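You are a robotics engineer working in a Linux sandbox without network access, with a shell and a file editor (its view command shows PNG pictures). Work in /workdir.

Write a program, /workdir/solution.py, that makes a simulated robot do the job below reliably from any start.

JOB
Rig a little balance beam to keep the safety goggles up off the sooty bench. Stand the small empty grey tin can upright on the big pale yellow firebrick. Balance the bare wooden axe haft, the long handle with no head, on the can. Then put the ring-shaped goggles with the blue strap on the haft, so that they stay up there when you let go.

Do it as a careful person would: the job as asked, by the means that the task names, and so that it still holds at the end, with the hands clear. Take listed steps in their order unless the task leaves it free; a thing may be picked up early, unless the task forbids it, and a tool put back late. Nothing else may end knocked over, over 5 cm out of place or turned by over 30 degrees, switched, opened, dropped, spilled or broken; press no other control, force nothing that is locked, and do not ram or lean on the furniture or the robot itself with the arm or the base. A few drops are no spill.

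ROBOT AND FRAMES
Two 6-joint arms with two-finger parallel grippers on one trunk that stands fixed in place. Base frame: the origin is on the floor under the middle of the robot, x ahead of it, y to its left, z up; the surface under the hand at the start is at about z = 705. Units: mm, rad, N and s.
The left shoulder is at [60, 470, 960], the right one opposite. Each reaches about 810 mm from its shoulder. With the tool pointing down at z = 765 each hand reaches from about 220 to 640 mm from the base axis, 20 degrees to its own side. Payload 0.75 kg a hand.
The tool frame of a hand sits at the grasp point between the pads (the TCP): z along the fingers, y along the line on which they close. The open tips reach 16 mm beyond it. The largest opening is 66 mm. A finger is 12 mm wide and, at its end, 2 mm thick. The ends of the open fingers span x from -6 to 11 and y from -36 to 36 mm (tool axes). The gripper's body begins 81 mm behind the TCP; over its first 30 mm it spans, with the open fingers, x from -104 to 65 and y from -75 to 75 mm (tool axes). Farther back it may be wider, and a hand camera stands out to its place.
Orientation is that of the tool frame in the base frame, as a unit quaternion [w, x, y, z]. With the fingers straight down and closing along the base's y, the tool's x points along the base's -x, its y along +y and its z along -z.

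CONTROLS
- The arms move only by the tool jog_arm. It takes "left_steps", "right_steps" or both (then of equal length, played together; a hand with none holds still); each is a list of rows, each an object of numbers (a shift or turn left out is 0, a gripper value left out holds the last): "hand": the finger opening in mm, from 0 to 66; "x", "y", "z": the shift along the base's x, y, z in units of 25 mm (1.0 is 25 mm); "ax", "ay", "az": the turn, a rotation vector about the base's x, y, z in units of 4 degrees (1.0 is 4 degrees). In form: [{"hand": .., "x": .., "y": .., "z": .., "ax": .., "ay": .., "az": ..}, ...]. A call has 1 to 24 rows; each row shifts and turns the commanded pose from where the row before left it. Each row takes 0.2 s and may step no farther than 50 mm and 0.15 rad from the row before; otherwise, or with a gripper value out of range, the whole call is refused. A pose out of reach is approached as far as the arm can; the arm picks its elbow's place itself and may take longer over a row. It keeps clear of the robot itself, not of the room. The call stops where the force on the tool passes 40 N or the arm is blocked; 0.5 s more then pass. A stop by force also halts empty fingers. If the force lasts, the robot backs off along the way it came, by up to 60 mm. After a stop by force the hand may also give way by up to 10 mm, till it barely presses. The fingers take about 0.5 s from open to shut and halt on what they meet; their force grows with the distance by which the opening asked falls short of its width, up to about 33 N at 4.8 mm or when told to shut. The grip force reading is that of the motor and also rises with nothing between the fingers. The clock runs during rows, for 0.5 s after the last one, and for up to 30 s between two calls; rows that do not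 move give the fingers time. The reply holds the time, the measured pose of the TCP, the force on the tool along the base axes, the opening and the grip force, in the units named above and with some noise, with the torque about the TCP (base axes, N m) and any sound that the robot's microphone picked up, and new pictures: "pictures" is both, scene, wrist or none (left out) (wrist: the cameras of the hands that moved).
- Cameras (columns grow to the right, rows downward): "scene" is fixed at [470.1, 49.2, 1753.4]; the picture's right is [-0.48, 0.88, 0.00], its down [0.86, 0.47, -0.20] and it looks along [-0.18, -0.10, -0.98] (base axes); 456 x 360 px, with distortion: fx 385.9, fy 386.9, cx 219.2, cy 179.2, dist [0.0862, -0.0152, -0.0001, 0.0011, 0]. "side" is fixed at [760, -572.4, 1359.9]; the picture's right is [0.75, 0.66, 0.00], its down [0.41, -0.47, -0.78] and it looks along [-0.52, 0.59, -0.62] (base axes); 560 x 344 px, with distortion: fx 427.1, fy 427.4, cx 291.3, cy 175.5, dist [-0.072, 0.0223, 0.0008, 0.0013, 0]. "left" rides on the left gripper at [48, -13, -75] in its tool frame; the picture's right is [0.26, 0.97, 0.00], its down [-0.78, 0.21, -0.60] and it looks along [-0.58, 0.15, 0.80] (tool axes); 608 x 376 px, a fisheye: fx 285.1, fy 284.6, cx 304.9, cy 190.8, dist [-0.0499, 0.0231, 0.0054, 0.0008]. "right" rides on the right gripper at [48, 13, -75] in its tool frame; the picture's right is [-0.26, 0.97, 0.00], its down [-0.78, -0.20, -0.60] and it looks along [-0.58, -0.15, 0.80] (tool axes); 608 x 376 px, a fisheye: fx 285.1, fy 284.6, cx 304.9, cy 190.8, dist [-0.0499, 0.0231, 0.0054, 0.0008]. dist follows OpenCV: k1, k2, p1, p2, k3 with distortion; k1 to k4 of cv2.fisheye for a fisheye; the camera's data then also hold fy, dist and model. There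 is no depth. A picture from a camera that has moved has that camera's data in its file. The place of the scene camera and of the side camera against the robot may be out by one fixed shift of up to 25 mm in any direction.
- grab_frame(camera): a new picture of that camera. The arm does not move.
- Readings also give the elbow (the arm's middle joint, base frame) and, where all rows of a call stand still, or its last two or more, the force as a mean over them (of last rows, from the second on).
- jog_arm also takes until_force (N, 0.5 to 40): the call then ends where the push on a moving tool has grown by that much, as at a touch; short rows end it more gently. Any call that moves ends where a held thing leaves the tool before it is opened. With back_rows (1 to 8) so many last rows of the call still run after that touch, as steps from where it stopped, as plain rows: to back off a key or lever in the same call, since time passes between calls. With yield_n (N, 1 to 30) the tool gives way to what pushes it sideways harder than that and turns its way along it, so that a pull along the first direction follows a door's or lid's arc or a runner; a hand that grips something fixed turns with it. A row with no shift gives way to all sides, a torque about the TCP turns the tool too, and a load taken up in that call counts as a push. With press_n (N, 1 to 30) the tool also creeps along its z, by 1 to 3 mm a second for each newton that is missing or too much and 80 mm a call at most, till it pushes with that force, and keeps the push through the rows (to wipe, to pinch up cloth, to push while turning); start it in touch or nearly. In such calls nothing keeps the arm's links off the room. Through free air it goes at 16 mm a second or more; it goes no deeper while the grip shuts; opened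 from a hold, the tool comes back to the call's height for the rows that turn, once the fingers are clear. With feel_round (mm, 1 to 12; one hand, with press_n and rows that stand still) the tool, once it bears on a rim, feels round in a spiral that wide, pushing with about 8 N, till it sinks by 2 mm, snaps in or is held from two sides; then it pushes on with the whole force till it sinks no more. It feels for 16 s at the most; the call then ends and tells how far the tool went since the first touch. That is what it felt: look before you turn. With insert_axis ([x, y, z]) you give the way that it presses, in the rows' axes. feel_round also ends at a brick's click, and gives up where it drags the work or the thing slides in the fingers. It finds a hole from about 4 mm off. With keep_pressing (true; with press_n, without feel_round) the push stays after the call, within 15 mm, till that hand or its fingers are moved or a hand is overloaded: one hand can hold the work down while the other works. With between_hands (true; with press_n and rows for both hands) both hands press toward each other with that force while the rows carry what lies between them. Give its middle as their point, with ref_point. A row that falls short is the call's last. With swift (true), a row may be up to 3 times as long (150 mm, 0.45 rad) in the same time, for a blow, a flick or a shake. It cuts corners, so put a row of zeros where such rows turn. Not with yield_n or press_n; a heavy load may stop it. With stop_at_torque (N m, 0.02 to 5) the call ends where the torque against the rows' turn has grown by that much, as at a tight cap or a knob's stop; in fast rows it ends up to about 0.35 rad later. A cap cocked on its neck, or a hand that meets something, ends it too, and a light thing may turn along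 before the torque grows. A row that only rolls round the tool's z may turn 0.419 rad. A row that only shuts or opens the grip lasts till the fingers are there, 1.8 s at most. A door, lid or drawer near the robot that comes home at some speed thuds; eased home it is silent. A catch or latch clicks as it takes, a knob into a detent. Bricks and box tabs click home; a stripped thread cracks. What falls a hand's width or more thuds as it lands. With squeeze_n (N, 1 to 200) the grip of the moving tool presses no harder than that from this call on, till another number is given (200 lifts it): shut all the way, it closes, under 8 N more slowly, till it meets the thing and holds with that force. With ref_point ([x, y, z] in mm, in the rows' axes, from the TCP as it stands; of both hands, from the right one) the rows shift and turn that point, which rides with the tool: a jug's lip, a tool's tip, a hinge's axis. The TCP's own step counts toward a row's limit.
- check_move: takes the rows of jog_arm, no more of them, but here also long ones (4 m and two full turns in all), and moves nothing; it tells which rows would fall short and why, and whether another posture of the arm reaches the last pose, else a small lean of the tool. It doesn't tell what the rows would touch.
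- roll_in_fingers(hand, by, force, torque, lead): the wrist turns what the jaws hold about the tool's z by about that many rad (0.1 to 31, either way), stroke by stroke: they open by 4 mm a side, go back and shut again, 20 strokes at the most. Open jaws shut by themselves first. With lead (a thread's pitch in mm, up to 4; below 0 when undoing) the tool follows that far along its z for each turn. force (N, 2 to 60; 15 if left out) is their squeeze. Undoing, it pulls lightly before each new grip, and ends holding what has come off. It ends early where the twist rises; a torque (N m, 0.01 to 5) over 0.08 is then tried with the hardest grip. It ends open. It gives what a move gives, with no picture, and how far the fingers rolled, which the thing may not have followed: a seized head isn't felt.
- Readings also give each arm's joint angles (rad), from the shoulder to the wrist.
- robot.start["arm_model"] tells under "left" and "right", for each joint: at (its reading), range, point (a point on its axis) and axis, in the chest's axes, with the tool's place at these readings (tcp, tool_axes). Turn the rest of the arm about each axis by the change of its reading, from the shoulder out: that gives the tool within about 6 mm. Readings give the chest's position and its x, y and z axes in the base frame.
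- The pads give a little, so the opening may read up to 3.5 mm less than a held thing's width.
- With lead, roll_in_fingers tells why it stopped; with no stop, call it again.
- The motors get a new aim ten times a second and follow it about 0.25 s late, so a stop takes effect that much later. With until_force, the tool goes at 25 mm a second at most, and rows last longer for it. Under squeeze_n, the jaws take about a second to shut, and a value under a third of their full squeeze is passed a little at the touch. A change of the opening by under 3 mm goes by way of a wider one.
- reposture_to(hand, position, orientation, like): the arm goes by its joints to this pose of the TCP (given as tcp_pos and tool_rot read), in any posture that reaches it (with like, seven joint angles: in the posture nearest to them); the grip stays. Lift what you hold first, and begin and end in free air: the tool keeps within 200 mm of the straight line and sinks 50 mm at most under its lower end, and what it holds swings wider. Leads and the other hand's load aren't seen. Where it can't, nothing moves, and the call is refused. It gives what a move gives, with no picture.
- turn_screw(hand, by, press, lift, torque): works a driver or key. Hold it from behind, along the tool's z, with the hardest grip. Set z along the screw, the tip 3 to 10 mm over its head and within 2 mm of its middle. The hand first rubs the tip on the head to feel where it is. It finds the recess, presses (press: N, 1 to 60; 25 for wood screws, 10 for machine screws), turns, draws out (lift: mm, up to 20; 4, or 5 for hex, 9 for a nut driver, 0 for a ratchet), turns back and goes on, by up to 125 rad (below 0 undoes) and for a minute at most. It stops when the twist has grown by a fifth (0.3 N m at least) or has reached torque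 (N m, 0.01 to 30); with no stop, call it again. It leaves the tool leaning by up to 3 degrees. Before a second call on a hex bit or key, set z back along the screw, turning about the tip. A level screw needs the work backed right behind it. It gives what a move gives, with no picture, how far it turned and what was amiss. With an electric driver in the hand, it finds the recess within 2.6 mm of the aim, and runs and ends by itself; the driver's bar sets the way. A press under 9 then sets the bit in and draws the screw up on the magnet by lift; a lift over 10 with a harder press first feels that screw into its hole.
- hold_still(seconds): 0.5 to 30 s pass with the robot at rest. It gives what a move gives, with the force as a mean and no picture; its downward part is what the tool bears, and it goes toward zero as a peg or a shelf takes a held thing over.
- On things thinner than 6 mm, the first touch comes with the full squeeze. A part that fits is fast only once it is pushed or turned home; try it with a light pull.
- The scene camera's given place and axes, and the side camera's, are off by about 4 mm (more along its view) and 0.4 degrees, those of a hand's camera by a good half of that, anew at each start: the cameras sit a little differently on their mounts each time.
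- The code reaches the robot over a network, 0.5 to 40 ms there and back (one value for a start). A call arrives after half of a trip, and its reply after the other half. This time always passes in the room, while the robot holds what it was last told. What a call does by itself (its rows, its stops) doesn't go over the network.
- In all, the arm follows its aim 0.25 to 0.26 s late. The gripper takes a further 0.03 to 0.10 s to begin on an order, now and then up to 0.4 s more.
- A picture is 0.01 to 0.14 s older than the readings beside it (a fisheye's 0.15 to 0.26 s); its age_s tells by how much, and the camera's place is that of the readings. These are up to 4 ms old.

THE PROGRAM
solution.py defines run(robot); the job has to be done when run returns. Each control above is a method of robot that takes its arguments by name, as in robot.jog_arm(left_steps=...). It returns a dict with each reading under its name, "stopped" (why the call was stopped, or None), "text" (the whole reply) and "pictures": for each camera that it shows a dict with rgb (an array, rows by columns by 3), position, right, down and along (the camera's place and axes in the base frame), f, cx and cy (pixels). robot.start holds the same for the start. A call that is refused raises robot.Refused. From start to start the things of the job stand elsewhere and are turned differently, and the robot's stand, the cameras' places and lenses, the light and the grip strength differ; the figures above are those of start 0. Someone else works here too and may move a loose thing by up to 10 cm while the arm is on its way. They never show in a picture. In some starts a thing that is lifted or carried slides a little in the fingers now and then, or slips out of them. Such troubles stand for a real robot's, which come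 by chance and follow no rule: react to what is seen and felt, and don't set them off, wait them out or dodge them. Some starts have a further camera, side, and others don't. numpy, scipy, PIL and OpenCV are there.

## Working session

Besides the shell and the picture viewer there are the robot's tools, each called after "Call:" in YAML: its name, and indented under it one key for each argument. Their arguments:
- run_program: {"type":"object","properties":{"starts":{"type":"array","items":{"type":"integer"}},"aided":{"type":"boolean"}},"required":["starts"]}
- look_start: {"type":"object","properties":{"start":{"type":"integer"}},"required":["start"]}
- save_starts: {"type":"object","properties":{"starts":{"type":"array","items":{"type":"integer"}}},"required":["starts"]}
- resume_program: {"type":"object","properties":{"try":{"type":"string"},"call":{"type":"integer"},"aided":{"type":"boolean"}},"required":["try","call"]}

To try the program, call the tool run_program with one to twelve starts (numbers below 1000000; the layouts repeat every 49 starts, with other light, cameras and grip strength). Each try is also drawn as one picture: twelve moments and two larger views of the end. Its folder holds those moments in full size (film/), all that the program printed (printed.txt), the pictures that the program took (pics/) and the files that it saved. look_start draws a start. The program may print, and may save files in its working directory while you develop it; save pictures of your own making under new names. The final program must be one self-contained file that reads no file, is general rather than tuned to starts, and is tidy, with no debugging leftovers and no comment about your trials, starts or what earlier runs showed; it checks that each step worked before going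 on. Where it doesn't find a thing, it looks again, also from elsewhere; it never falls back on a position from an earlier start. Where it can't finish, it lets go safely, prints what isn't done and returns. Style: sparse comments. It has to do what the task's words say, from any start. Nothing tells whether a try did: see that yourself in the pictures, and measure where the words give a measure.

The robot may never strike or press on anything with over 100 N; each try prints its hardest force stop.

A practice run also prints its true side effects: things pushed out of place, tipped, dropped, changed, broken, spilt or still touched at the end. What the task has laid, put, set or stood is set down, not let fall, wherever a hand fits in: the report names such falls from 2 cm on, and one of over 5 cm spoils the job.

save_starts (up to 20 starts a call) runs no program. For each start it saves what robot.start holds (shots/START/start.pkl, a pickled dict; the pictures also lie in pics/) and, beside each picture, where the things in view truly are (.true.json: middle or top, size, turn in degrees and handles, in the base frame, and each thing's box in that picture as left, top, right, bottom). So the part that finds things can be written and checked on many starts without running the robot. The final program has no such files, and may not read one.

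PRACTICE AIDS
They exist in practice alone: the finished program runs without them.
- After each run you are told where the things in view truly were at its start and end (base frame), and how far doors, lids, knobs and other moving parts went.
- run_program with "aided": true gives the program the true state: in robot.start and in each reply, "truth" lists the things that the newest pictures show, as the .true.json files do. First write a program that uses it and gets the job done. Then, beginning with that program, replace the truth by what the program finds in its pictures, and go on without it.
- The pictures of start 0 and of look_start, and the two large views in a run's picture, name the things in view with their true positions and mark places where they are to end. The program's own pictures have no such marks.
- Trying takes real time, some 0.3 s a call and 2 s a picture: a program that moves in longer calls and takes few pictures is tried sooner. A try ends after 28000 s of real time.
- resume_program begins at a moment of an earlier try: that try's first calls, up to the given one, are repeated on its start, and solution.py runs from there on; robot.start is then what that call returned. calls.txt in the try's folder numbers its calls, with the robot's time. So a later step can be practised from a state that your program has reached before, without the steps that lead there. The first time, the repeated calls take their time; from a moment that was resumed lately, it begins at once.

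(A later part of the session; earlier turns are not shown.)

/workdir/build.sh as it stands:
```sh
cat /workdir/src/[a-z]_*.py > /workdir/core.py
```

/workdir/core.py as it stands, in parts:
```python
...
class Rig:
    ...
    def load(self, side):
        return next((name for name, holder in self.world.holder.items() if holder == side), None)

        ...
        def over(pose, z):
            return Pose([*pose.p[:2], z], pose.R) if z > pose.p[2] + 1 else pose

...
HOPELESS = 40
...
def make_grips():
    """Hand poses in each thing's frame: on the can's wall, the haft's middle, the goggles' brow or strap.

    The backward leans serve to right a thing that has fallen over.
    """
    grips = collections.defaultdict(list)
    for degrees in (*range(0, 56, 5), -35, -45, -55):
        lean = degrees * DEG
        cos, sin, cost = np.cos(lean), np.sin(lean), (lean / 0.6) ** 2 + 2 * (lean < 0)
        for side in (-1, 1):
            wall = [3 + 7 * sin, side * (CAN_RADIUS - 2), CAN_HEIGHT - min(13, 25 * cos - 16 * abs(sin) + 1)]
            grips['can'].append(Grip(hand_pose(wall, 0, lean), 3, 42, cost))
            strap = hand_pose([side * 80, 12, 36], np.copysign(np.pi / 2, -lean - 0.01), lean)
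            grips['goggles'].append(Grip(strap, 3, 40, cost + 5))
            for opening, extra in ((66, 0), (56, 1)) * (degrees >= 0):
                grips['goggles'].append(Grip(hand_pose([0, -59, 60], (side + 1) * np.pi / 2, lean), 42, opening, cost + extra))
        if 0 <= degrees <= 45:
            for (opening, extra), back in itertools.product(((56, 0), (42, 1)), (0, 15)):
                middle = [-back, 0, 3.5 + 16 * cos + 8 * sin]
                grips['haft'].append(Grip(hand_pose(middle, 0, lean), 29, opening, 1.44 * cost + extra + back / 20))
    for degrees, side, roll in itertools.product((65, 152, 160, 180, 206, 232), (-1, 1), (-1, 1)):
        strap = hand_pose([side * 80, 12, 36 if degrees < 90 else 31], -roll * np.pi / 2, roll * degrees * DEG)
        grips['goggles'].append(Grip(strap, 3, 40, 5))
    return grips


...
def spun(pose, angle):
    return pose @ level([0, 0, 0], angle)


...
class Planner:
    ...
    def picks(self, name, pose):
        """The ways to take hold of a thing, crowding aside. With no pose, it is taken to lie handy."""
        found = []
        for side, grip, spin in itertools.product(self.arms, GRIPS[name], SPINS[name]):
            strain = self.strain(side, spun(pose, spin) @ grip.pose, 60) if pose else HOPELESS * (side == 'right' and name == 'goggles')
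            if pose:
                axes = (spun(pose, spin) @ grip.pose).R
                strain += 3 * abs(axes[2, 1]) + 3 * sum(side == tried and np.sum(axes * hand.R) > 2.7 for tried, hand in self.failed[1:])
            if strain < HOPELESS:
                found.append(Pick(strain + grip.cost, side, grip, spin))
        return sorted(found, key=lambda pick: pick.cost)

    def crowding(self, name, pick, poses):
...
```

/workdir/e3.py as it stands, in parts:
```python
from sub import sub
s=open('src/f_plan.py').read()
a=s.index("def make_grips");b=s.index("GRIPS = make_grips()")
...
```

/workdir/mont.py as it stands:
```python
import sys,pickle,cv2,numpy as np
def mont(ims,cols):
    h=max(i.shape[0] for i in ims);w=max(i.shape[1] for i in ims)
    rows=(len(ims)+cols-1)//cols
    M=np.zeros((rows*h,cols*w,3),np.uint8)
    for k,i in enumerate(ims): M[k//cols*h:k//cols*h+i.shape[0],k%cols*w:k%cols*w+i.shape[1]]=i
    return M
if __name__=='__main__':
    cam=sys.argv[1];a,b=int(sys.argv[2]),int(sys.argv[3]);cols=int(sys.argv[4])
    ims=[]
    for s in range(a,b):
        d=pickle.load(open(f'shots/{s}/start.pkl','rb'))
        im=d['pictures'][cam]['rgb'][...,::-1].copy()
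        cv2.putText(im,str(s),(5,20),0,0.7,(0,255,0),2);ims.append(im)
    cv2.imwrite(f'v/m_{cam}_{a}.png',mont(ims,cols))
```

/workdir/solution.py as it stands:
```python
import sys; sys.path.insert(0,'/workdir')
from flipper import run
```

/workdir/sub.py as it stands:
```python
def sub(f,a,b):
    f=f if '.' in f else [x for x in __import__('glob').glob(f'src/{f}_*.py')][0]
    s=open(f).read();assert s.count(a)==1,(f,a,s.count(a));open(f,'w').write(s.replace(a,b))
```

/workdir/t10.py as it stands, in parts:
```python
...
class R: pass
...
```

View /workdir/runs/039_start54/film.png

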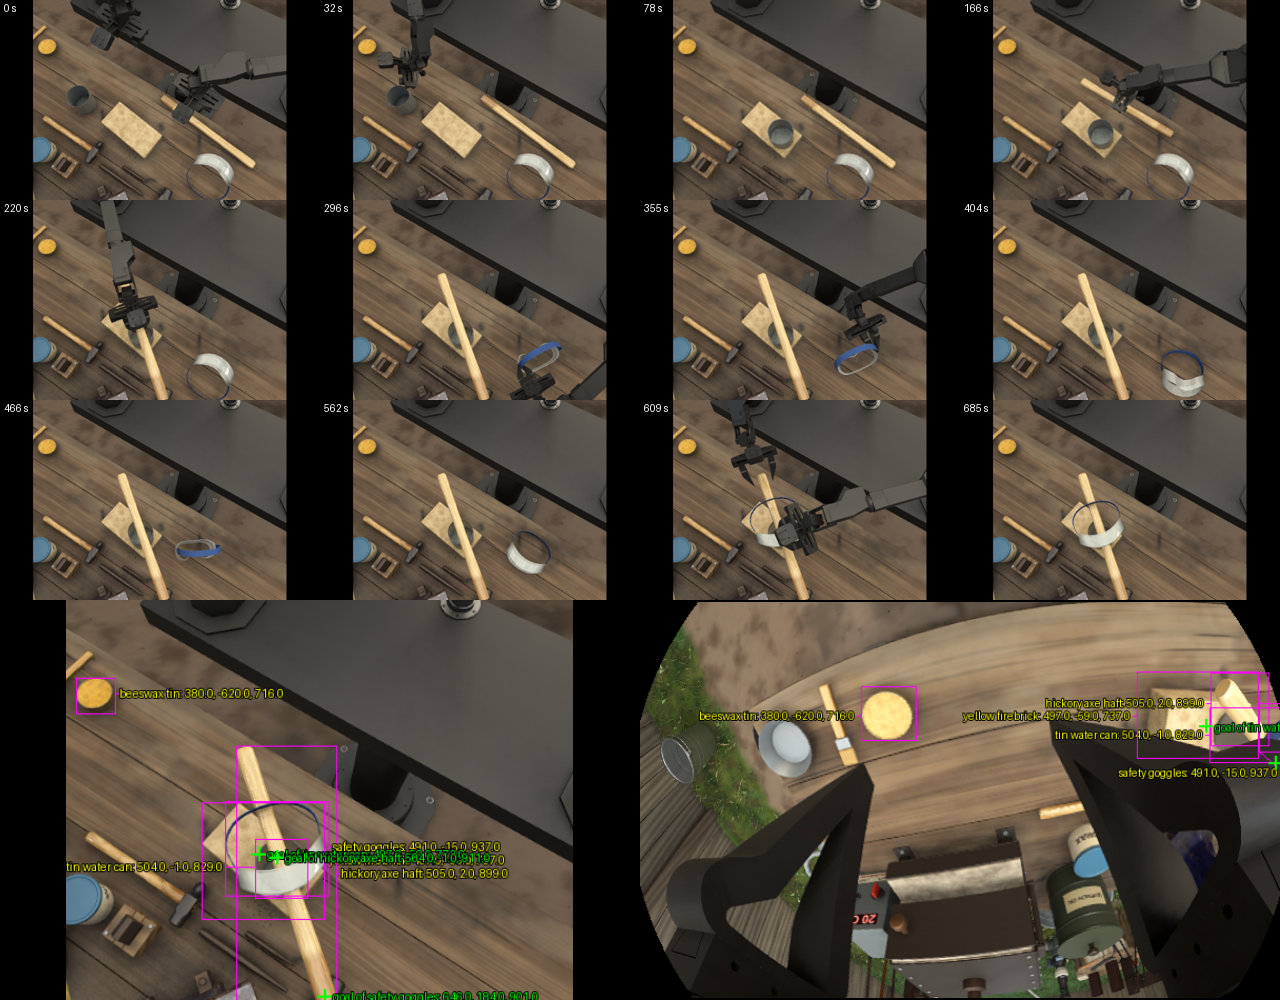

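```bash
cd /workdir; grep -n -B12 -A14 '^STOP' runs/039_start54/out.txt | cut -c1-190 | head -60; cat rep.sh
```

```text
187-169 r n4 to [498  -7 992] miss [-2.4 -1.9 -5. ] [-0.4  0.2 -0.1] F[ 0  1 -8] w55.7 play[ 2 22  7  3  2  3]
188-170   right b0:0.00 c77:1.00 h80:0.97 g166:0.88   b[ 0 -1  0] c[ 0 -1  1]t0/0 h[ 0 -1  1]t0/5 g[ 1  0 -1]t0/1
189-170 == survey
190-171 r n19 to [ 300 -480 1080] miss [  1.    0.6 -18.5] [ 0.1  2.2 -0.3] F[ 5  2 -6] w55.7 play[ 2 22  7  3  2  3]
191-172   scene b104:1.00 c56:0.90 h240:0.91 g170:0.90   b[ 0 -1  0] c[ 0 -1  0]t0/0 h[-1 -2  1]t0/5 g[ 1  0 -1]t0/1
192-173   side  b0:0.00 c4:1.00 h106:0.95 g99:0.90   b[ 0 -1  0] c[ 0 -1  0]t0/0 h[-1 -2  1]t0/5 g[ 1  0 -1]t0/1
193-174   left  b0:0.00 c26:0.96 h0:0.00 g75:0.98   b[ 0 -1  0] c[ 0 -1  0]t0/0 h[-1 -2  1]t0/5 g[ 1  0 -1]t0/1
194-175   right b1:1.00 c3:0.49 h65:0.76 g6:0.22   b[ 0 -1  0] c[ 0 -1  0]t0/0 h[-1 -2  1]t0/5 g[ 1  0 -1]t0/1
195-PLAN goggles c10.2 ASIDE[400.  250.  785.3]150 left lean 35 at [-80.  12.  36.] op 40 11s
196-175 == pick_up goggles
197-175 == fingers left 40
198-       width 40.6
199:STOP stopped in row 16 (left hand): the force on the tool passed its limit at 40 N (the readings are from after the stop); the commanded pose is now the measured one
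200-177 l n14 to [539 379 827] miss [ 2.6 -0.6 11. ] [-0.1 -1.6  0.2] F[ 6 -1  1] w40.6 play[ 3 21 10  3  2  3]
201:STOP stopped in row 2 (left hand): the force on the tool passed its limit at 40 N (the readings are from after the stop); the commanded pose is now the measured one
202-178 l n1 to [539 379 827] miss [ 8.1 -1.4 17.8] [-0.4 -2.5  0. ] F[-37   6   2] w40.6 play[ 3 21 10  3  2  3]
203-179 l n3 to [539 379 827] miss [1.4 0.2 7.5] [-0.  -0.7  0.2] F[ 7  0 -6] w40.6 play[ 3 21 10  3  2  3]
204-180   left  b0:0.00 c0:0.00 h0:0.00 g154:0.78   b[-1 -1  0] c[-1  0  0]t0/0 h[-1 -2  1]t0/5 g[ 0  1 -1]t0/1
205-181   scene b104:1.00 c56:0.89 h239:0.91 g160:0.93   b[-1 -1  0] c[-1  0  0]t0/0 h[-1 -2  1]t0/5 g[ 0  1 -1]t0/1
206-182   side  b56:0.94 c28:0.99 h142:0.96 g65:0.84   b[-1 -1  0] c[-1  0  0]t0/0 h[-2 -2  1]t0/5 g[ 0  1 -1]t0/1
207-183 l n7 to [506 379 782] miss [ 3.3 -0.7  1.8] [-0.1 -0.5  0. ] F[31 -5 -7] w40.6 play[ 3 21 10  3  2  3]
208-184 l n1 to [506 379 782] miss [-2.8  0.8 -3.5] [ 0.   0.6 -0.1] F[-30   5   5] w40.6 play[ 3 21  7  3  2  3]
209-185 l n1 to [506 379 782] miss [ 0.4 -1.1 -0.2] [ 0.  -0.2 -0.1] F[ 8 -2  4] w40.6 play[ 3 21  7  3  4  3]
210-186   left  b0:0.00 c0:0.00 h0:0.00 g164:0.80   b[-1 -1  0] c[-1  0  0]t0/0 h[-2 -2  1]t0/5 g[ 0  1 -1]t0/1
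211-187 l n6 to [491 378 740] miss [ 0.8 -0.4 -1.4] [-0.1 -0.1 -0.2] F[ 9 -1  6] w40.6 play[ 3 21  7  3  4  3]
212-188 l n1 to [491 378 740] miss [-0.3 -0.2  1.2] [ 0.1  0.2 -0. ] F[-25   5   6] w40.6 play[ 3 21  8  3  4  3]
213-189   left  b0:0.00 c0:0.00 h0:0.00 g149:0.87   b[-1 -1  0] c[-1  0  0]t0/0 h[-2 -2  1]t0/5 g[ 0  1 -1]t0/1
214-190 l n1 to [491 378 740] miss [-0.2 -0.1  1.1] [-0.   0.2  0.1] F[-15   3   3] w40.6 play[ 3 21  9  3  6  3]
215-190 == grasp goggles left 3 25
for d in runs/$1*; do echo "# $d"; grep -E '^(Trouble|STOP|REFIT|Not|Trace|SIT|SEARCH)' $d/out.txt | awk '/^SEARCH/{n++; if(n<=4 && $4=="True") next} {print}' | cut -c1-${2:-170}; tail -1 $d/out.txt | cut -c1-220; done
```

```bash
cd /workdir; export OMP_NUM_THREADS=1 OPENBLAS_NUM_THREADS=1
python - <<'EOF'
from sub import sub
sub('src/f_plan.py','''    The backward leans serve to right a thing that has fallen over.
''','''    The backward leans, and the grips on the strap from below, serve to right a thing that has fallen over.
''')
EOF
sh build.sh; python -m pyflakes core.py 2>/dev/null; awk '{ if (length($0)>135) print FILENAME": "FNR": "length($0) }' core.py; grep -n "open(\|pickle\|truth\|print(" core.py; cat start0/pics/000_scene.true.json 2>/dev/null | head -c 1500; ls shots | head -3; ls shots/0 shots/0/pics 2>/dev/null; sh rep.sh 039 150
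```

```text
core.py: 828: 137
core.py: 1058: 136
core.py: 1061: 137
1471:            print('Trouble:', trouble)
1478:        print(f'Not done: {name} on the {SUPPORT[name]}.')
0
1
10
shots/0:
pics
start.pkl

shots/0/pics:
000_left.json
000_left.png
000_left.true.json
000_right.json
000_right.png
000_right.true.json
000_scene.json
000_scene.png
000_scene.true.json
000_side.json
000_side.png
000_side.true.json
# runs/039_start53
REFIT can right [181.0, 0.01] [178.0, 0.92]
Trouble: can moved
REFIT goggles left [170.0, 0.3] [175.0, 0.85]
SEARCH 274 goggles: False  ([430.0, 188.0, 783.0], 88) 28s
SEARCH 279 goggles: False  ([430.0, 188.0, 783.0], 88) 23s
SEARCH 284 goggles: True  b[ 6 -2 -1] c[ 6 -3  0]t0/0 h[ 6 -2  2]t1/5 g[ 8 -1  3]t88/88 ([430.0, 188.0, 783.0], 88) 24s
REFIT goggles left [74.0, 0.57] [78.0, 0.71]
SIT True roll 0.7 notch [32.7 -1.3 25.5] true tilt 7
401   right b13:1.00 c10:0.90 h31:0.40 g0:0.00   b[ 7 -3 -1] c[ 6 -3  0]t0/0 h[ 7 -3  1]t1/5 g[ 7 -4  0]t7/7
# runs/039_start54
STOP stopped in row 16 (left hand): the force on the tool passed its limit at 40 N (the readings are from after the stop); the commanded pose is now t
STOP stopped in row 2 (left hand): the force on the tool passed its limit at 40 N (the readings are from after the stop); the commanded pose is now th
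SEARCH 322 goggles: True  b[-2  0 -1] c[-2  0  1]t0/0 h[-3 -1  1]t0/5 g[-2  2  2]t90/90 ([427.0, 201.0, 784.0], 90) 20s
SIT False roll 9.1 notch [-39.8   4.7  25.5] true tilt 11
SIT True roll -0.1 notch [-35.8   0.9  26.1] true tilt 7
460   right b0:0.00 c2:1.00 h59:0.84 g0:0.00   b[-2 -1  0] c[-1  0  1]t0/0 h[-3 -2  1]t0/5 g[-1 -2  1]t7/7
# runs/039_start55
REFIT haft side [229.0, 0.61] [228.0, 0.89]
REFIT goggles left [84.0, 0.56] [65.0, 1.0]
REFIT goggles left [144.0, 0.2] [152.0, 0.76]
SEARCH 263 goggles: True  b[-5 -2 -1] c[-5 -3  0]t0/0 h[-5 -3  3]t1/5 g[-2  0  1]t89/88 ([450.0, 184.0, 783.0], 88) 27s
SIT True roll 1.2 notch [36.6 -0.9 25.1] true tilt 7
380   right b5:0.00 c0:0.00 h0:0.00 g0:0.00   b[-4 -3 -1] c[-5 -3  0]t0/0 h[-5 -3  3]t1/5 g[-5 -5  1]t7/7
# runs/039_start56
REFIT goggles left [160.0, 0.22] [180.0, 0.88]
REFIT goggles left [108.0, 0.17] [45.0, 0.87]
REFIT goggles left [42.0, 0.36] [88.0, 0.97]
SEARCH 305 goggles: True  b[ 0  5 -1] c[0 4 1]t0/0 h[1 5 1]t0/5 g[-2  5  3]t88/88 ([440.0, 184.0, 783.0], 88) 30s
REFIT goggles left [154.0, 0.29] [179.0, 0.79]
SIT True roll -2.2 notch [39.4 -2.7 25.7] true tilt 7
420   right b14:0.93 c10:0.79 h43:0.57 g0:0.00   b[-1  5  0] c[0 4 1]t0/0 h[0 6 1]t0/5 g[0 4 1]t8/7
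```

View /workdir/start0/pics/000_scene.png

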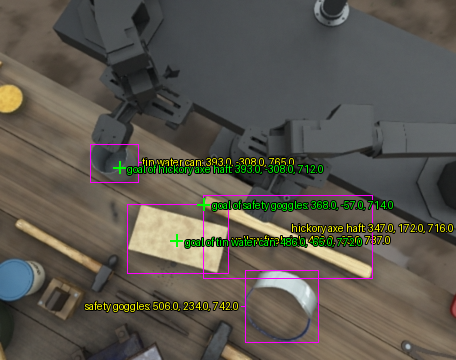

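```bash
cd /workdir; python - <<'EOF'
import json
d=json.load(open('shots/0/pics/000_scene.true.json'))
print(type(d))
for t in (d if isinstance(d,list) else d.get('things',d)):
    print(t if isinstance(d,list) else t)
EOF
sed -n '828p;1058p;1061p' core.py
```

```text
<class 'dict'>
{'name': 'tin water can', 'centre': [393.0, -308.0, 765.0], 'size': [90.0, 90.0, 120.0], 'yaw': -74.0, 'tilt': 0, 'foot_top_z': [705.0, 825.0], 'box': [90, 144, 138, 182]}
{'name': 'yellow firebrick', 'centre': [486.0, -65.0, 737.0], 'size': [230.0, 114.0, 64.0], 'yaw': -76.0, 'tilt': 0, 'foot_top_z': [705.0, 769.0], 'box': [127, 204, 228, 273]}
{'name': 'hickory axe haft', 'centre': [347.0, 172.0, 716.0], 'size': [460.0, 35.0, 23.0], 'yaw': 95.0, 'tilt': 5, 'foot_top_z': [703.0, 729.0], 'box': [203, 195, 372, 278]}
{'name': 'safety goggles', 'centre': [506.0, 234.0, 742.0], 'size': [164.0, 159.0, 76.0], 'yaw': -88.0, 'tilt': 1, 'foot_top_z': [704.0, 781.0], 'box': [245, 270, 318, 342]}
            parts = int(max(np.linalg.norm(twist[:3]) / 48, np.linalg.norm(twist[3:]) / 0.145, np.abs(arm.lead - lead).max() / 0.03)) + 1
            strain = self.strain(side, spun(pose, spin) @ grip.pose, 60) if pose else HOPELESS * (side == 'right' and name == 'goggles')
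                strain += 3 * abs(axes[2, 1]) + 3 * sum(side == tried and np.sum(axes * hand.R) > 2.7 for tried, hand in self.failed[1:])
```

```bash
cd /workdir; export OMP_NUM_THREADS=1 OPENBLAS_NUM_THREADS=1
python - <<'EOF'
from sub import sub
sub('src/e_rig.py','''            parts = int(max(np.linalg.norm(twist[:3]) / 48, np.linalg.norm(twist[3:]) / 0.145, np.abs(arm.lead - lead).max() / 0.03)) + 1
''','''            parts = 1 + int(max(np.linalg.norm(twist[:3]) / 48, np.linalg.norm(twist[3:]) / 0.145,
                                np.abs(arm.lead - lead).max() / 0.03))
''')
sub('src/f_plan.py','''            strain = self.strain(side, spun(pose, spin) @ grip.pose, 60) if pose else HOPELESS * (side == 'right' and name == 'goggles')
            if pose:
                axes = (spun(pose, spin) @ grip.pose).R
                strain += 3 * abs(axes[2, 1]) + 3 * sum(side == tried and np.sum(axes * hand.R) > 2.7 for tried, hand in self.failed[1:])
''','''            if pose:
                hand = spun(pose, spin) @ grip.pose
                repeats = sum(side == arm and np.sum(hand.R * tried.R) > 2.7 for arm, tried in self.failed[1:])
                strain = self.strain(side, hand, 60) + 3 * abs(hand.R[2, 1]) + 3 * repeats
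            else:
                strain = HOPELESS * (side == 'right' and name == 'goggles')
''')
EOF
sh build.sh; cp core.py solution.py; python -c "import solution"; python t10.py 0 4; cat ends.py
```

```text
 0|c r -56 l25 o42 c5 rm 173  69|g l ASIDE[500 350]60 l 0 o66 c6 rm 152  93|h l  98 l40 o56 c4 rm 104  66|g l  90 l30 o66 c2 rm  61  61 11s
 1|c r  28 l30 o42 c4 rm 121  77|h r  53 l30 o56 c3 rm 114  67|g l  90 l45 o66 c2 rm  95  73 4s
 2|c r -28 l40 o42 c4 rm 218  72|g l ASIDE[400 350]-150 l25 o66 c5 rm 128  65|h r  60 l40 o56 c2 rm  93  68|g l  90 l 5 o66 c0 rm 118  96 10s
 3|c r  28 l45 o42 c4 rm 114  60|h l 135 l20 o56 c2 rm  76  57|g l  90 l 0 o66 c1 rm 100  51 4s
import glob,sys,cv2,numpy as np
from mont import mont
ims=[]
for d in sorted(glob.glob(f'runs/{sys.argv[1]}_*')):
    fs=sorted(glob.glob(d+'/pics/*_side.png')) or sorted(glob.glob(d+'/pics/*_scene.png'))
    im=cv2.imread(fs[-1]);h,w=im.shape[:2];im=cv2.resize(im[h//6:h,w//7:w*6//7],(480,340),interpolation=cv2.INTER_CUBIC)
    cv2.putText(im,d.split('_')[-1],(5,20),0,0.7,(0,255,255),2);ims.append(im)
cv2.imwrite('v/a.png',mont(ims,4))
```

Call:
run_program:
  starts: [124,125,126,127,128,129,130,131,132,133,134,135]

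```text
start 124: the program ran to its end; ended at 363 s after 265 calls; force stops 0; side effects: none; picture: runs/040_start124/film.png
truly, at the start (base frame, mm): tin water can middle [508.0, -377.0, 765.0], turned -62.0 degrees; yellow firebrick middle [519.0, 97.0, 737.0], turned -96.0 degrees; hickory axe haft middle [328.0, -124.0, 716.0], turned -105.0 degrees; safety goggles middle [392.0, 371.0, 742.0], turned 4.0 degrees; ball-pein hammer middle [650.0, -267.0, 717.0], turned 90.0 degrees; centre punch middle [635.0, 50.0, 711.0], turned 0.0 degrees; cross-pein hammer middle [665.0, 340.0, 721.0], turned -90.0 degrees; bottom fuller middle [750.0, -200.0, 749.0], turned -90.0 degrees
truly, at the end (base frame, mm): tin water can middle [525.0, 74.0, 829.0], turned 67.0 degrees; yellow firebrick middle [519.0, 97.0, 737.0], turned -96.0 degrees; hickory axe haft middle [520.0, 74.0, 899.0], turned -52.0 degrees; safety goggles middle [536.0, 57.0, 937.0], turned -141.0 degrees; beeswax tin middle [380.0, -620.0, 716.0], turned -90.0 degrees; vice jaw middle [202.0, 740.0, 775.0], slid to 0.0 (shut 0.0, open 80.0); outside callipers middle [428.0, 669.0, 709.0], turned 90.0 degrees
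truly, parts that move: vice jaw slides from 0 (shut) to 80 (open) mm: 0 at the start, 0 to 0 on the way, 0 at the end; calliper leg turns from 0 (shut) to 60 (open) degrees: 0 at the start, 0 to 0 on the way, 0 at the end; forge door turns from 0 (shut) to 100 (open) degrees: 0 at the start, 0 to 0 on the way, 0 at the end
Trouble: goggles not at the expected place

start 125: the program ran to its end; ended at 284 s after 220 calls; force stops 0; side effects: none; picture: runs/040_start125/film.png
truly, at the start (base frame, mm): tin water can middle [482.0, -271.0, 765.0], turned 8.0 degrees; yellow firebrick middle [460.0, -47.0, 737.0], turned 142.0 degrees; hickory axe haft middle [292.0, 244.0, 716.0], turned 92.0 degrees; safety goggles middle [451.0, 234.0, 742.0], turned 109.0 degrees; ball-pein hammer middle [650.0, -267.0, 717.0], turned 90.0 degrees
truly, at the end (base frame, mm): tin water can middle [415.0, -12.0, 829.0], turned 27.0 degrees; yellow firebrick middle [460.0, -47.0, 737.0], turned 142.0 degrees; hickory axe haft middle [415.0, -12.0, 899.0], turned 105.0 degrees; safety goggles middle [415.0, -27.0, 937.0], turned -165.0 degrees; beeswax tin middle [380.0, -620.0, 716.0], turned -90.0 degrees; vice jaw middle [202.0, 740.0, 775.0], slid to 0.0 (shut 0.0, open 80.0); outside callipers middle [428.0, 668.0, 709.0], turned 90.0 degrees
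truly, parts that move: vice jaw slides from 0 (shut) to 80 (open) mm: 0 at the start, 0 to 0 on the way, 0 at the end; calliper leg turns from 0 (shut) to 60 (open) degrees: 0 at the start, 0 to 0 on the way, 0 at the end; forge door turns from 0 (shut) to 100 (open) degrees: 0 at the start, 0 to 0 on the way, 0 at the end
Trouble: goggles moved

start 126: the program ran to its end; ended at 253 s after 198 calls; force stops 0; side effects: none; picture: runs/040_start126/film.png
truly, at the start (base frame, mm): tin water can middle [513.0, -283.0, 765.0], turned 31.0 degrees; yellow firebrick middle [503.0, 29.0, 737.0], turned -88.0 degrees; hickory axe haft middle [374.0, -190.0, 716.0], turned -81.0 degrees; safety goggles middle [387.0, 294.0, 742.0], turned -151.0 degrees; centre punch middle [635.0, 50.0, 711.0], turned 0.0 degrees; cross-pein hammer middle [665.0, 340.0, 721.0], turned -90.0 degrees
truly, at the end (base frame, mm): tin water can middle [502.0, 3.0, 829.0], turned -17.0 degrees; yellow firebrick middle [503.0, 29.0, 737.0], turned -88.0 degrees; hickory axe haft middle [503.0, 6.0, 899.0], turned -112.0 degrees; safety goggles middle [496.0, -13.0, 937.0], turned 159.0 degrees; beeswax tin middle [380.0, -620.0, 716.0], turned -90.0 degrees; vice jaw middle [202.0, 740.0, 775.0], slid to 0.0 (shut 0.0, open 80.0); outside callipers middle [428.0, 668.0, 709.0], turned 90.0 degrees; calliper leg middle [450.0, 636.0, 707.0], turned to 0.0 degrees (shut 0.0, open 60.0)
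truly, parts that move: vice jaw slides from 0 (shut) to 80 (open) mm: 0 at the start, 0 to 0 on the way, 0 at the end; calliper leg turns from 0 (shut) to 60 (open) degrees: 0 at the start, 0 to 0 on the way, 0 at the end; forge door turns from 0 (shut) to 100 (open) degrees: 0 at the start, 0 to 0 on the way, 0 at the end

start 127: the program ran to its end; ended at 259 s after 192 calls; force stops 0; side effects: none; picture: runs/040_start127/film.png
truly, at the start (base frame, mm): tin water can middle [475.0, -336.0, 765.0], turned -174.0 degrees; yellow firebrick middle [500.0, -50.0, 737.0], turned -90.0 degrees; hickory axe haft middle [372.0, -256.0, 716.0], turned -89.0 degrees; safety goggles middle [464.0, 205.0, 742.0], turned 129.0 degrees; centre punch middle [635.0, 0.0, 711.0], turned 0.0 degrees; round hot punch middle [680.0, -35.0, 714.0], turned 0.0 degrees; cross-pein hammer middle [665.0, 290.0, 721.0], turned -90.0 degrees; ball-pein hammer middle [650.0, -317.0, 717.0], turned 90.0 degrees
truly, at the end (base frame, mm): tin water can middle [502.0, -49.0, 829.0], turned -74.0 degrees; yellow firebrick middle [500.0, -50.0, 737.0], turned -90.0 degrees; hickory axe haft middle [503.0, -48.0, 899.0], turned -121.0 degrees; safety goggles middle [494.0, -68.0, 937.0], turned 150.0 degrees; vice jaw middle [202.0, 690.0, 775.0], slid to 0.0 (shut 0.0, open 80.0); beeswax tin middle [380.0, -670.0, 716.0], turned -90.0 degrees; outside callipers middle [428.0, 618.0, 709.0], turned 90.0 degrees; calliper leg middle [450.0, 586.0, 707.0], turned to 0.0 degrees (shut 0.0, open 60.0); vice screw bar middle [127.0, 690.0, 751.0], turned to 0.0 degrees (shut 0.0, open 200.0)
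truly, parts that move: vice jaw slides from 0 (shut) to 80 (open) mm: 0 at the start, 0 to 0 on the way, 0 at the end; calliper leg turns from 0 (shut) to 60 (open) degrees: 0 at the start, 0 to 0 on the way, 0 at the end; vice screw bar turns from 0 (shut) to 200 (open) degrees: 0 at the start, 0 to 0 on the way, 0 at the end; forge door turns from 0 (shut) to 100 (open) degrees: 0 at the start, 0 to 0 on the way, 0 at the end
Trouble: can moved

start 128: the program ran to its end; ended at 328 s after 237 calls; force stops 0; side effects: none; picture: runs/040_start128/film.png
truly, at the start (base frame, mm): tin water can middle [504.0, -362.0, 765.0], turned -59.0 degrees; yellow firebrick middle [486.0, -125.0, 737.0], turned 96.0 degrees; hickory axe haft middle [371.0, -280.0, 716.0], turned -90.0 degrees; safety goggles middle [410.0, 233.0, 742.0], turned -111.0 degrees; centre punch middle [635.0, 0.0, 711.0], turned 0.0 degrees; round hot punch middle [680.0, -35.0, 714.0], turned 0.0 degrees; cross-pein hammer middle [665.0, 290.0, 721.0], turned -90.0 degrees; ball-pein hammer middle [650.0, -317.0, 717.0], turned 90.0 degrees
truly, at the end (base frame, mm): tin water can middle [483.0, -97.0, 829.0], turned -174.0 degrees; yellow firebrick middle [486.0, -125.0, 737.0], turned 96.0 degrees; hickory axe haft middle [485.0, -99.0, 899.0], turned -120.0 degrees; safety goggles middle [477.0, -116.0, 937.0], turned 150.0 degrees; vice jaw middle [202.0, 690.0, 775.0], slid to 0.0 (shut 0.0, open 80.0); beeswax tin middle [380.0, -670.0, 716.0], turned -90.0 degrees; outside callipers middle [428.0, 618.0, 709.0], turned 90.0 degrees; calliper leg middle [450.0, 586.0, 707.0], turned to 0.0 degrees (shut 0.0, open 60.0); vice screw bar middle [127.0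, 690.0, 751.0], turned to 0.0 degrees (shut 0.0, open 200.0)
truly, parts that move: vice jaw slides from 0 (shut) to 80 (open) mm: 0 at the start, 0 to 0 on the way, 0 at the end; calliper leg turns from 0 (shut) to 60 (open) degrees: 0 at the start, 0 to 0 on the way, 0 at the end; vice screw bar turns from 0 (shut) to 200 (open) degrees: 0 at the start, 0 to 0 on the way, 0 at the end; forge door turns from 0 (shut) to 100 (open) degrees: 0 at the start, 0 to 0 on the way, 0 at the end
Trouble: can moved
Trouble: haft slipped out of the fingers

start 129: the program ran to its end; ended at 255 s after 190 calls; force stops 0; side effects: none; picture: runs/040_start129/film.png
truly, at the start (base frame, mm): tin water can middle [422.0, -245.0, 765.0], turned 6.0 degrees; yellow firebrick middle [460.0, -46.0, 737.0], turned 107.0 degrees; hickory axe haft middle [308.0, 300.0, 716.0], turned 93.0 degrees; safety goggles middle [501.0, 237.0, 742.0], turned -177.0 degrees; cross-pein hammer middle [665.0, 340.0, 721.0], turned -90.0 degrees; centre punch middle [635.0, 50.0, 711.0], turned 0.0 degrees
truly, at the end (base frame, mm): tin water can middle [445.0, 7.0, 829.0], turned -60.0 degrees; yellow firebrick middle [460.0, -46.0, 737.0], turned 107.0 degrees; hickory axe haft middle [444.0, 8.0, 899.0], turned -68.0 degrees; safety goggles middle [454.0, -10.0, 937.0], turned -156.0 degrees; beeswax tin middle [380.0, -620.0, 716.0], turned -90.0 degrees; vice jaw middle [202.0, 740.0, 775.0], slid to 0.0 (shut 0.0, open 80.0); outside callipers middle [428.0, 668.0, 709.0], turned 90.0 degrees; calliper leg middle [450.0, 636.0, 707.0], turned to 0.0 degrees (shut 0.0, open 60.0)
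truly, parts that move: vice jaw slides from 0 (shut) to 80 (open) mm: 0 at the start, 0 to 0 on the way, 0 at the end; calliper leg turns from 0 (shut) to 60 (open) degrees: 0 at the start, 0 to 0 on the way, 0 at the end; forge door turns from 0 (shut) to 100 (open) degrees: 0 at the start, 0 to 0 on the way, 0 at the end

start 130: the program ran to its end; ended at 344 s after 265 calls; force stops 0; side effects: none; picture: runs/040_start130/film.png
truly, at the start (base frame, mm): tin water can middle [505.0, -348.0, 765.0], turned 152.0 degrees; yellow firebrick middle [491.0, -130.0, 737.0], turned 82.0 degrees; hickory axe haft middle [347.0, -318.0, 716.0], turned -80.0 degrees; safety goggles middle [450.0, 344.0, 742.0], turned 124.0 degrees; centre punch middle [635.0, 0.0, 711.0], turned 0.0 degrees; cross-pein hammer middle [665.0, 290.0, 721.0], turned -90.0 degrees; round hot punch middle [680.0, -35.0, 714.0], turned 0.0 degrees
truly, at the end (base frame, mm): tin water can middle [496.0, -101.0, 829.0], turned -16.0 degrees; yellow firebrick middle [491.0, -130.0, 737.0], turned 82.0 degrees; hickory axe haft middle [497.0, -104.0, 899.0], turned -123.0 degrees; safety goggles middle [487.0, -118.0, 937.0], turned 145.0 degrees; vice jaw middle [202.0, 690.0, 775.0], slid to 0.0 (shut 0.0, open 80.0); beeswax tin middle [380.0, -670.0, 716.0], turned -90.0 degrees; outside callipers middle [428.0, 618.0, 709.0], turned 90.0 degrees; calliper leg middle [450.0, 586.0, 707.0], turned to 0.0 degrees (shut 0.0, open 60.0); vice screw bar middle [127.0, 690.0, 751.0], turned to 0.0 degrees (shut 0.0, open 200.0)
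truly, parts that move: vice jaw slides from 0 (shut) to 80 (open) mm: 0 at the start, 0 to 0 on the way, 0 at the end; calliper leg turns from 0 (shut) to 60 (open) degrees: 0 at the start, 0 to 0 on the way, 0 at the end; vice screw bar turns from 0 (shut) to 200 (open) degrees: 0 at the start, 0 to 0 on the way, 0 at the end; forge door turns from 0 (shut) to 100 (open) degrees: 0 at the start, 0 to 0 on the way, 0 at the end; bench grinder switch turns from -7 (shut) to 7 (open) degrees: -7 at the start, -7 to -7 on the way, -7 at the end
Trouble: can moved

start 131: the program ran to its end; ended at 229 s after 182 calls; force stops 0; side effects: none; picture: runs/040_start131/film.png
truly, at the start (base frame, mm): tin water can middle [570.0, -149.0, 765.0], turned -37.0 degrees; yellow firebrick middle [550.0, 50.0, 737.0], turned -90.0 degrees; hickory axe haft middle [398.0, -203.0, 716.0], turned -77.0 degrees; safety goggles middle [450.0, 343.0, 742.0], turned -154.0 degrees
truly, at the end (base frame, mm): tin water can middle [551.0, -4.0, 829.0], turned 14.0 degrees; yellow firebrick middle [550.0, 50.0, 737.0], turned -90.0 degrees; hickory axe haft middle [547.0, -3.0, 899.0], turned -120.0 degrees; safety goggles middle [539.0, -15.0, 937.0], turned 151.0 degrees; beeswax tin middle [430.0, -570.0, 716.0], turned -90.0 degrees; vice jaw middle [252.0, 790.0, 775.0], slid to 0.0 (shut 0.0, open 80.0)
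truly, parts that move: vice jaw slides from 0 (shut) to 80 (open) mm: 0 at the start, 0 to 0 on the way, 0 at the end; calliper leg turns from 0 (shut) to 60 (open) degrees: 0 at the start, 0 to 0 on the way, 0 at the end

start 132: the program ran to its end; ended at 290 s after 234 calls; force stops 0; side effects: none; picture: runs/040_start132/film.png
truly, at the start (base frame, mm): tin water can middle [554.0, -366.0, 765.0], turned -169.0 degrees; yellow firebrick middle [503.0, -72.0, 737.0], turned -92.0 degrees; hickory axe haft middle [381.0, -257.0, 716.0], turned -86.0 degrees; safety goggles middle [543.0, 264.0, 742.0], turned -5.0 degrees
truly, at the end (base frame, mm): tin water can middle [502.0, -69.0, 829.0], turned -93.0 degrees; yellow firebrick middle [503.0, -72.0, 737.0], turned -92.0 degrees; hickory axe haft middle [502.0, -68.0, 899.0], turned -129.0 degrees; safety goggles middle [492.0, -84.0, 937.0], turned 142.0 degrees; vice jaw middle [252.0, 690.0, 775.0], slid to 0.0 (shut 0.0, open 80.0); vice screw bar middle [177.0, 690.0, 751.0], turned to 0.0 degrees (shut 0.0, open 200.0); beeswax tin middle [430.0, -670.0, 716.0], turned -90.0 degrees; outside callipers middle [478.0, 618.0, 709.0], turned 90.0 degrees
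truly, parts that move: vice jaw slides from 0 (shut) to 80 (open) mm: 0 at the start, 0 to 0 on the way, 0 at the end; vice screw bar turns from 0 (shut) to 200 (open) degrees: 0 at the start, 0 to 0 on the way, 0 at the end; calliper leg turns from 0 (shut) to 60 (open) degrees: 0 at the start, 0 to 0 on the way, 0 at the end; forge door turns from 0 (shut) to 100 (open) degrees: 0 at the start, 0 to 0 on the way, 0 at the end

start 133: the program ran to its end; ended at 313 s after 240 calls; force stops 0; side effects: none; picture: runs/040_start133/film.png
truly, at the start (base frame, mm): tin water can middle [507.0, -370.0, 765.0], turned 6.0 degrees; yellow firebrick middle [484.0, -32.0, 737.0], turned 98.0 degrees; hickory axe haft middle [371.0, -230.0, 716.0], turned -90.0 degrees; safety goggles middle [468.0, 336.0, 742.0], turned 13.0 degrees; centre punch middle [635.0, 50.0, 711.0], turned 0.0 degrees; beeswax tin middle [380.0, -620.0, 716.0], turned -90.0 degrees
truly, at the end (base frame, mm): tin water can middle [484.0, -32.0, 829.0], turned 34.0 degrees; yellow firebrick middle [484.0, -32.0, 737.0], turned 98.0 degrees; hickory axe haft middle [481.0, -31.0, 899.0], turned -136.0 degrees; safety goggles middle [496.0, -17.0, 937.0], turned -48.0 degrees; beeswax tin middle [380.0, -620.0, 716.0], turned -90.0 degrees; vice jaw middle [202.0, 740.0, 775.0], slid to 0.0 (shut 0.0, open 80.0); outside callipers middle [428.0, 668.0, 709.0], turned 90.0 degrees; calliper leg middle [450.0, 636.0, 707.0], turned to 0.0 degrees (shut 0.0, open 60.0); wax brush middle [372.0, -716.0, 711.0], turned -5.0 degrees
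truly, parts that move: vice jaw slides from 0 (shut) to 80 (open) mm: 0 at the start, 0 to 0 on the way, 0 at the end; calliper leg turns from 0 (shut) to 60 (open) degrees: 0 at the start, 0 to 0 on the way, 0 at the end; forge door turns from 0 (shut) to 100 (open) degrees: 0 at the start, 0 to 0 on the way, 0 at the end

start 134: the program ran to its end; ended at 284 s after 222 calls; force stops 0; side effects: none; picture: runs/040_start134/film.png
truly, at the start (base frame, mm): tin water can middle [523.0, -188.0, 765.0], turned 68.0 degrees; yellow firebrick middle [550.0, 50.0, 737.0], turned -90.0 degrees; hickory axe haft middle [391.0, -193.0, 716.0], turned -93.0 degrees; safety goggles middle [413.0, 289.0, 742.0], turned -144.0 degrees; ball-pein hammer middle [700.0, -217.0, 717.0], turned 90.0 degrees
truly, at the end (base frame, mm): tin water can middle [554.0, 21.0, 829.0], turned 132.0 degrees; yellow firebrick middle [550.0, 50.0, 737.0], turned -90.0 degrees; hickory axe haft middle [555.0, 22.0, 899.0], turned -128.0 degrees; safety goggles middle [545.0, 6.0, 937.0], turned 142.0 degrees; beeswax tin middle [430.0, -570.0, 716.0], turned -90.0 degrees; wax brush middle [422.0, -666.0, 711.0], turned -5.0 degrees; vice jaw middle [252.0, 790.0, 775.0], slid to 0.0 (shut 0.0, open 80.0)
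truly, parts that move: vice jaw slides from 0 (shut) to 80 (open) mm: 0 at the start, 0 to 0 on the way, 0 at the end; calliper leg turns from 0 (shut) to 60 (open) degrees: 0 at the start, 0 to 0 on the way, 0 at the end

start 135: the program ran to its end; ended at 278 s after 219 calls; force stops 0; side effects: none; picture: runs/040_start135/film.png
truly, at the start (base frame, mm): tin water can middle [465.0, -290.0, 765.0], turned -150.0 degrees; yellow firebrick middle [465.0, -43.0, 737.0], turned 93.0 degrees; hickory axe haft middle [371.0, -230.0, 716.0], turned -90.0 degrees; safety goggles middle [465.0, 242.0, 742.0], turned -116.0 degrees; ball-pein hammer middle [650.0, -267.0, 717.0], turned 90.0 degrees; lid middle [755.0, -310.0, 781.0], turned -90.0 degrees; bottom fuller middle [750.0, -200.0, 749.0], turned -90.0 degrees; beeswax tin middle [380.0, -620.0, 716.0], turned -90.0 degrees; borax tub middle [755.0, -310.0, 744.0], turned -90.0 degrees
truly, at the end (base frame, mm): tin water can middle [464.0, -44.0, 829.0], turned -83.0 degrees; yellow firebrick middle [465.0, -43.0, 737.0], turned 93.0 degrees; hickory axe haft middle [465.0, -43.0, 899.0], turned -113.0 degrees; safety goggles middle [457.0, -63.0, 937.0], turned 158.0 degrees; beeswax tin middle [380.0, -620.0, 716.0], turned -90.0 degrees; vice jaw middle [202.0, 740.0, 775.0], slid to 0.0 (shut 0.0, open 80.0); outside callipers middle [428.0, 668.0, 709.0], turned 90.0 degrees; calliper leg middle [450.0, 636.0, 707.0], turned to 0.0 degrees (shut 0.0, open 60.0); wax brush middle [372.0, -716.0, 711.0], turned -5.0 degrees
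truly, parts that move: vice jaw slides from 0 (shut) to 80 (open) mm: 0 at the start, 0 to 0 on the way, 0 at the end; calliper leg turns from 0 (shut) to 60 (open) degrees: 0 at the start, 0 to 0 on the way, 0 at the end
Trouble: goggles moved
```

```bash
cd /workdir; cp solution.py safe_040.py; python ends.py 040; cmp solution.py core.py && echo same; grep -l "Not done" runs/040_*/printed.txt
```

```text
same
```

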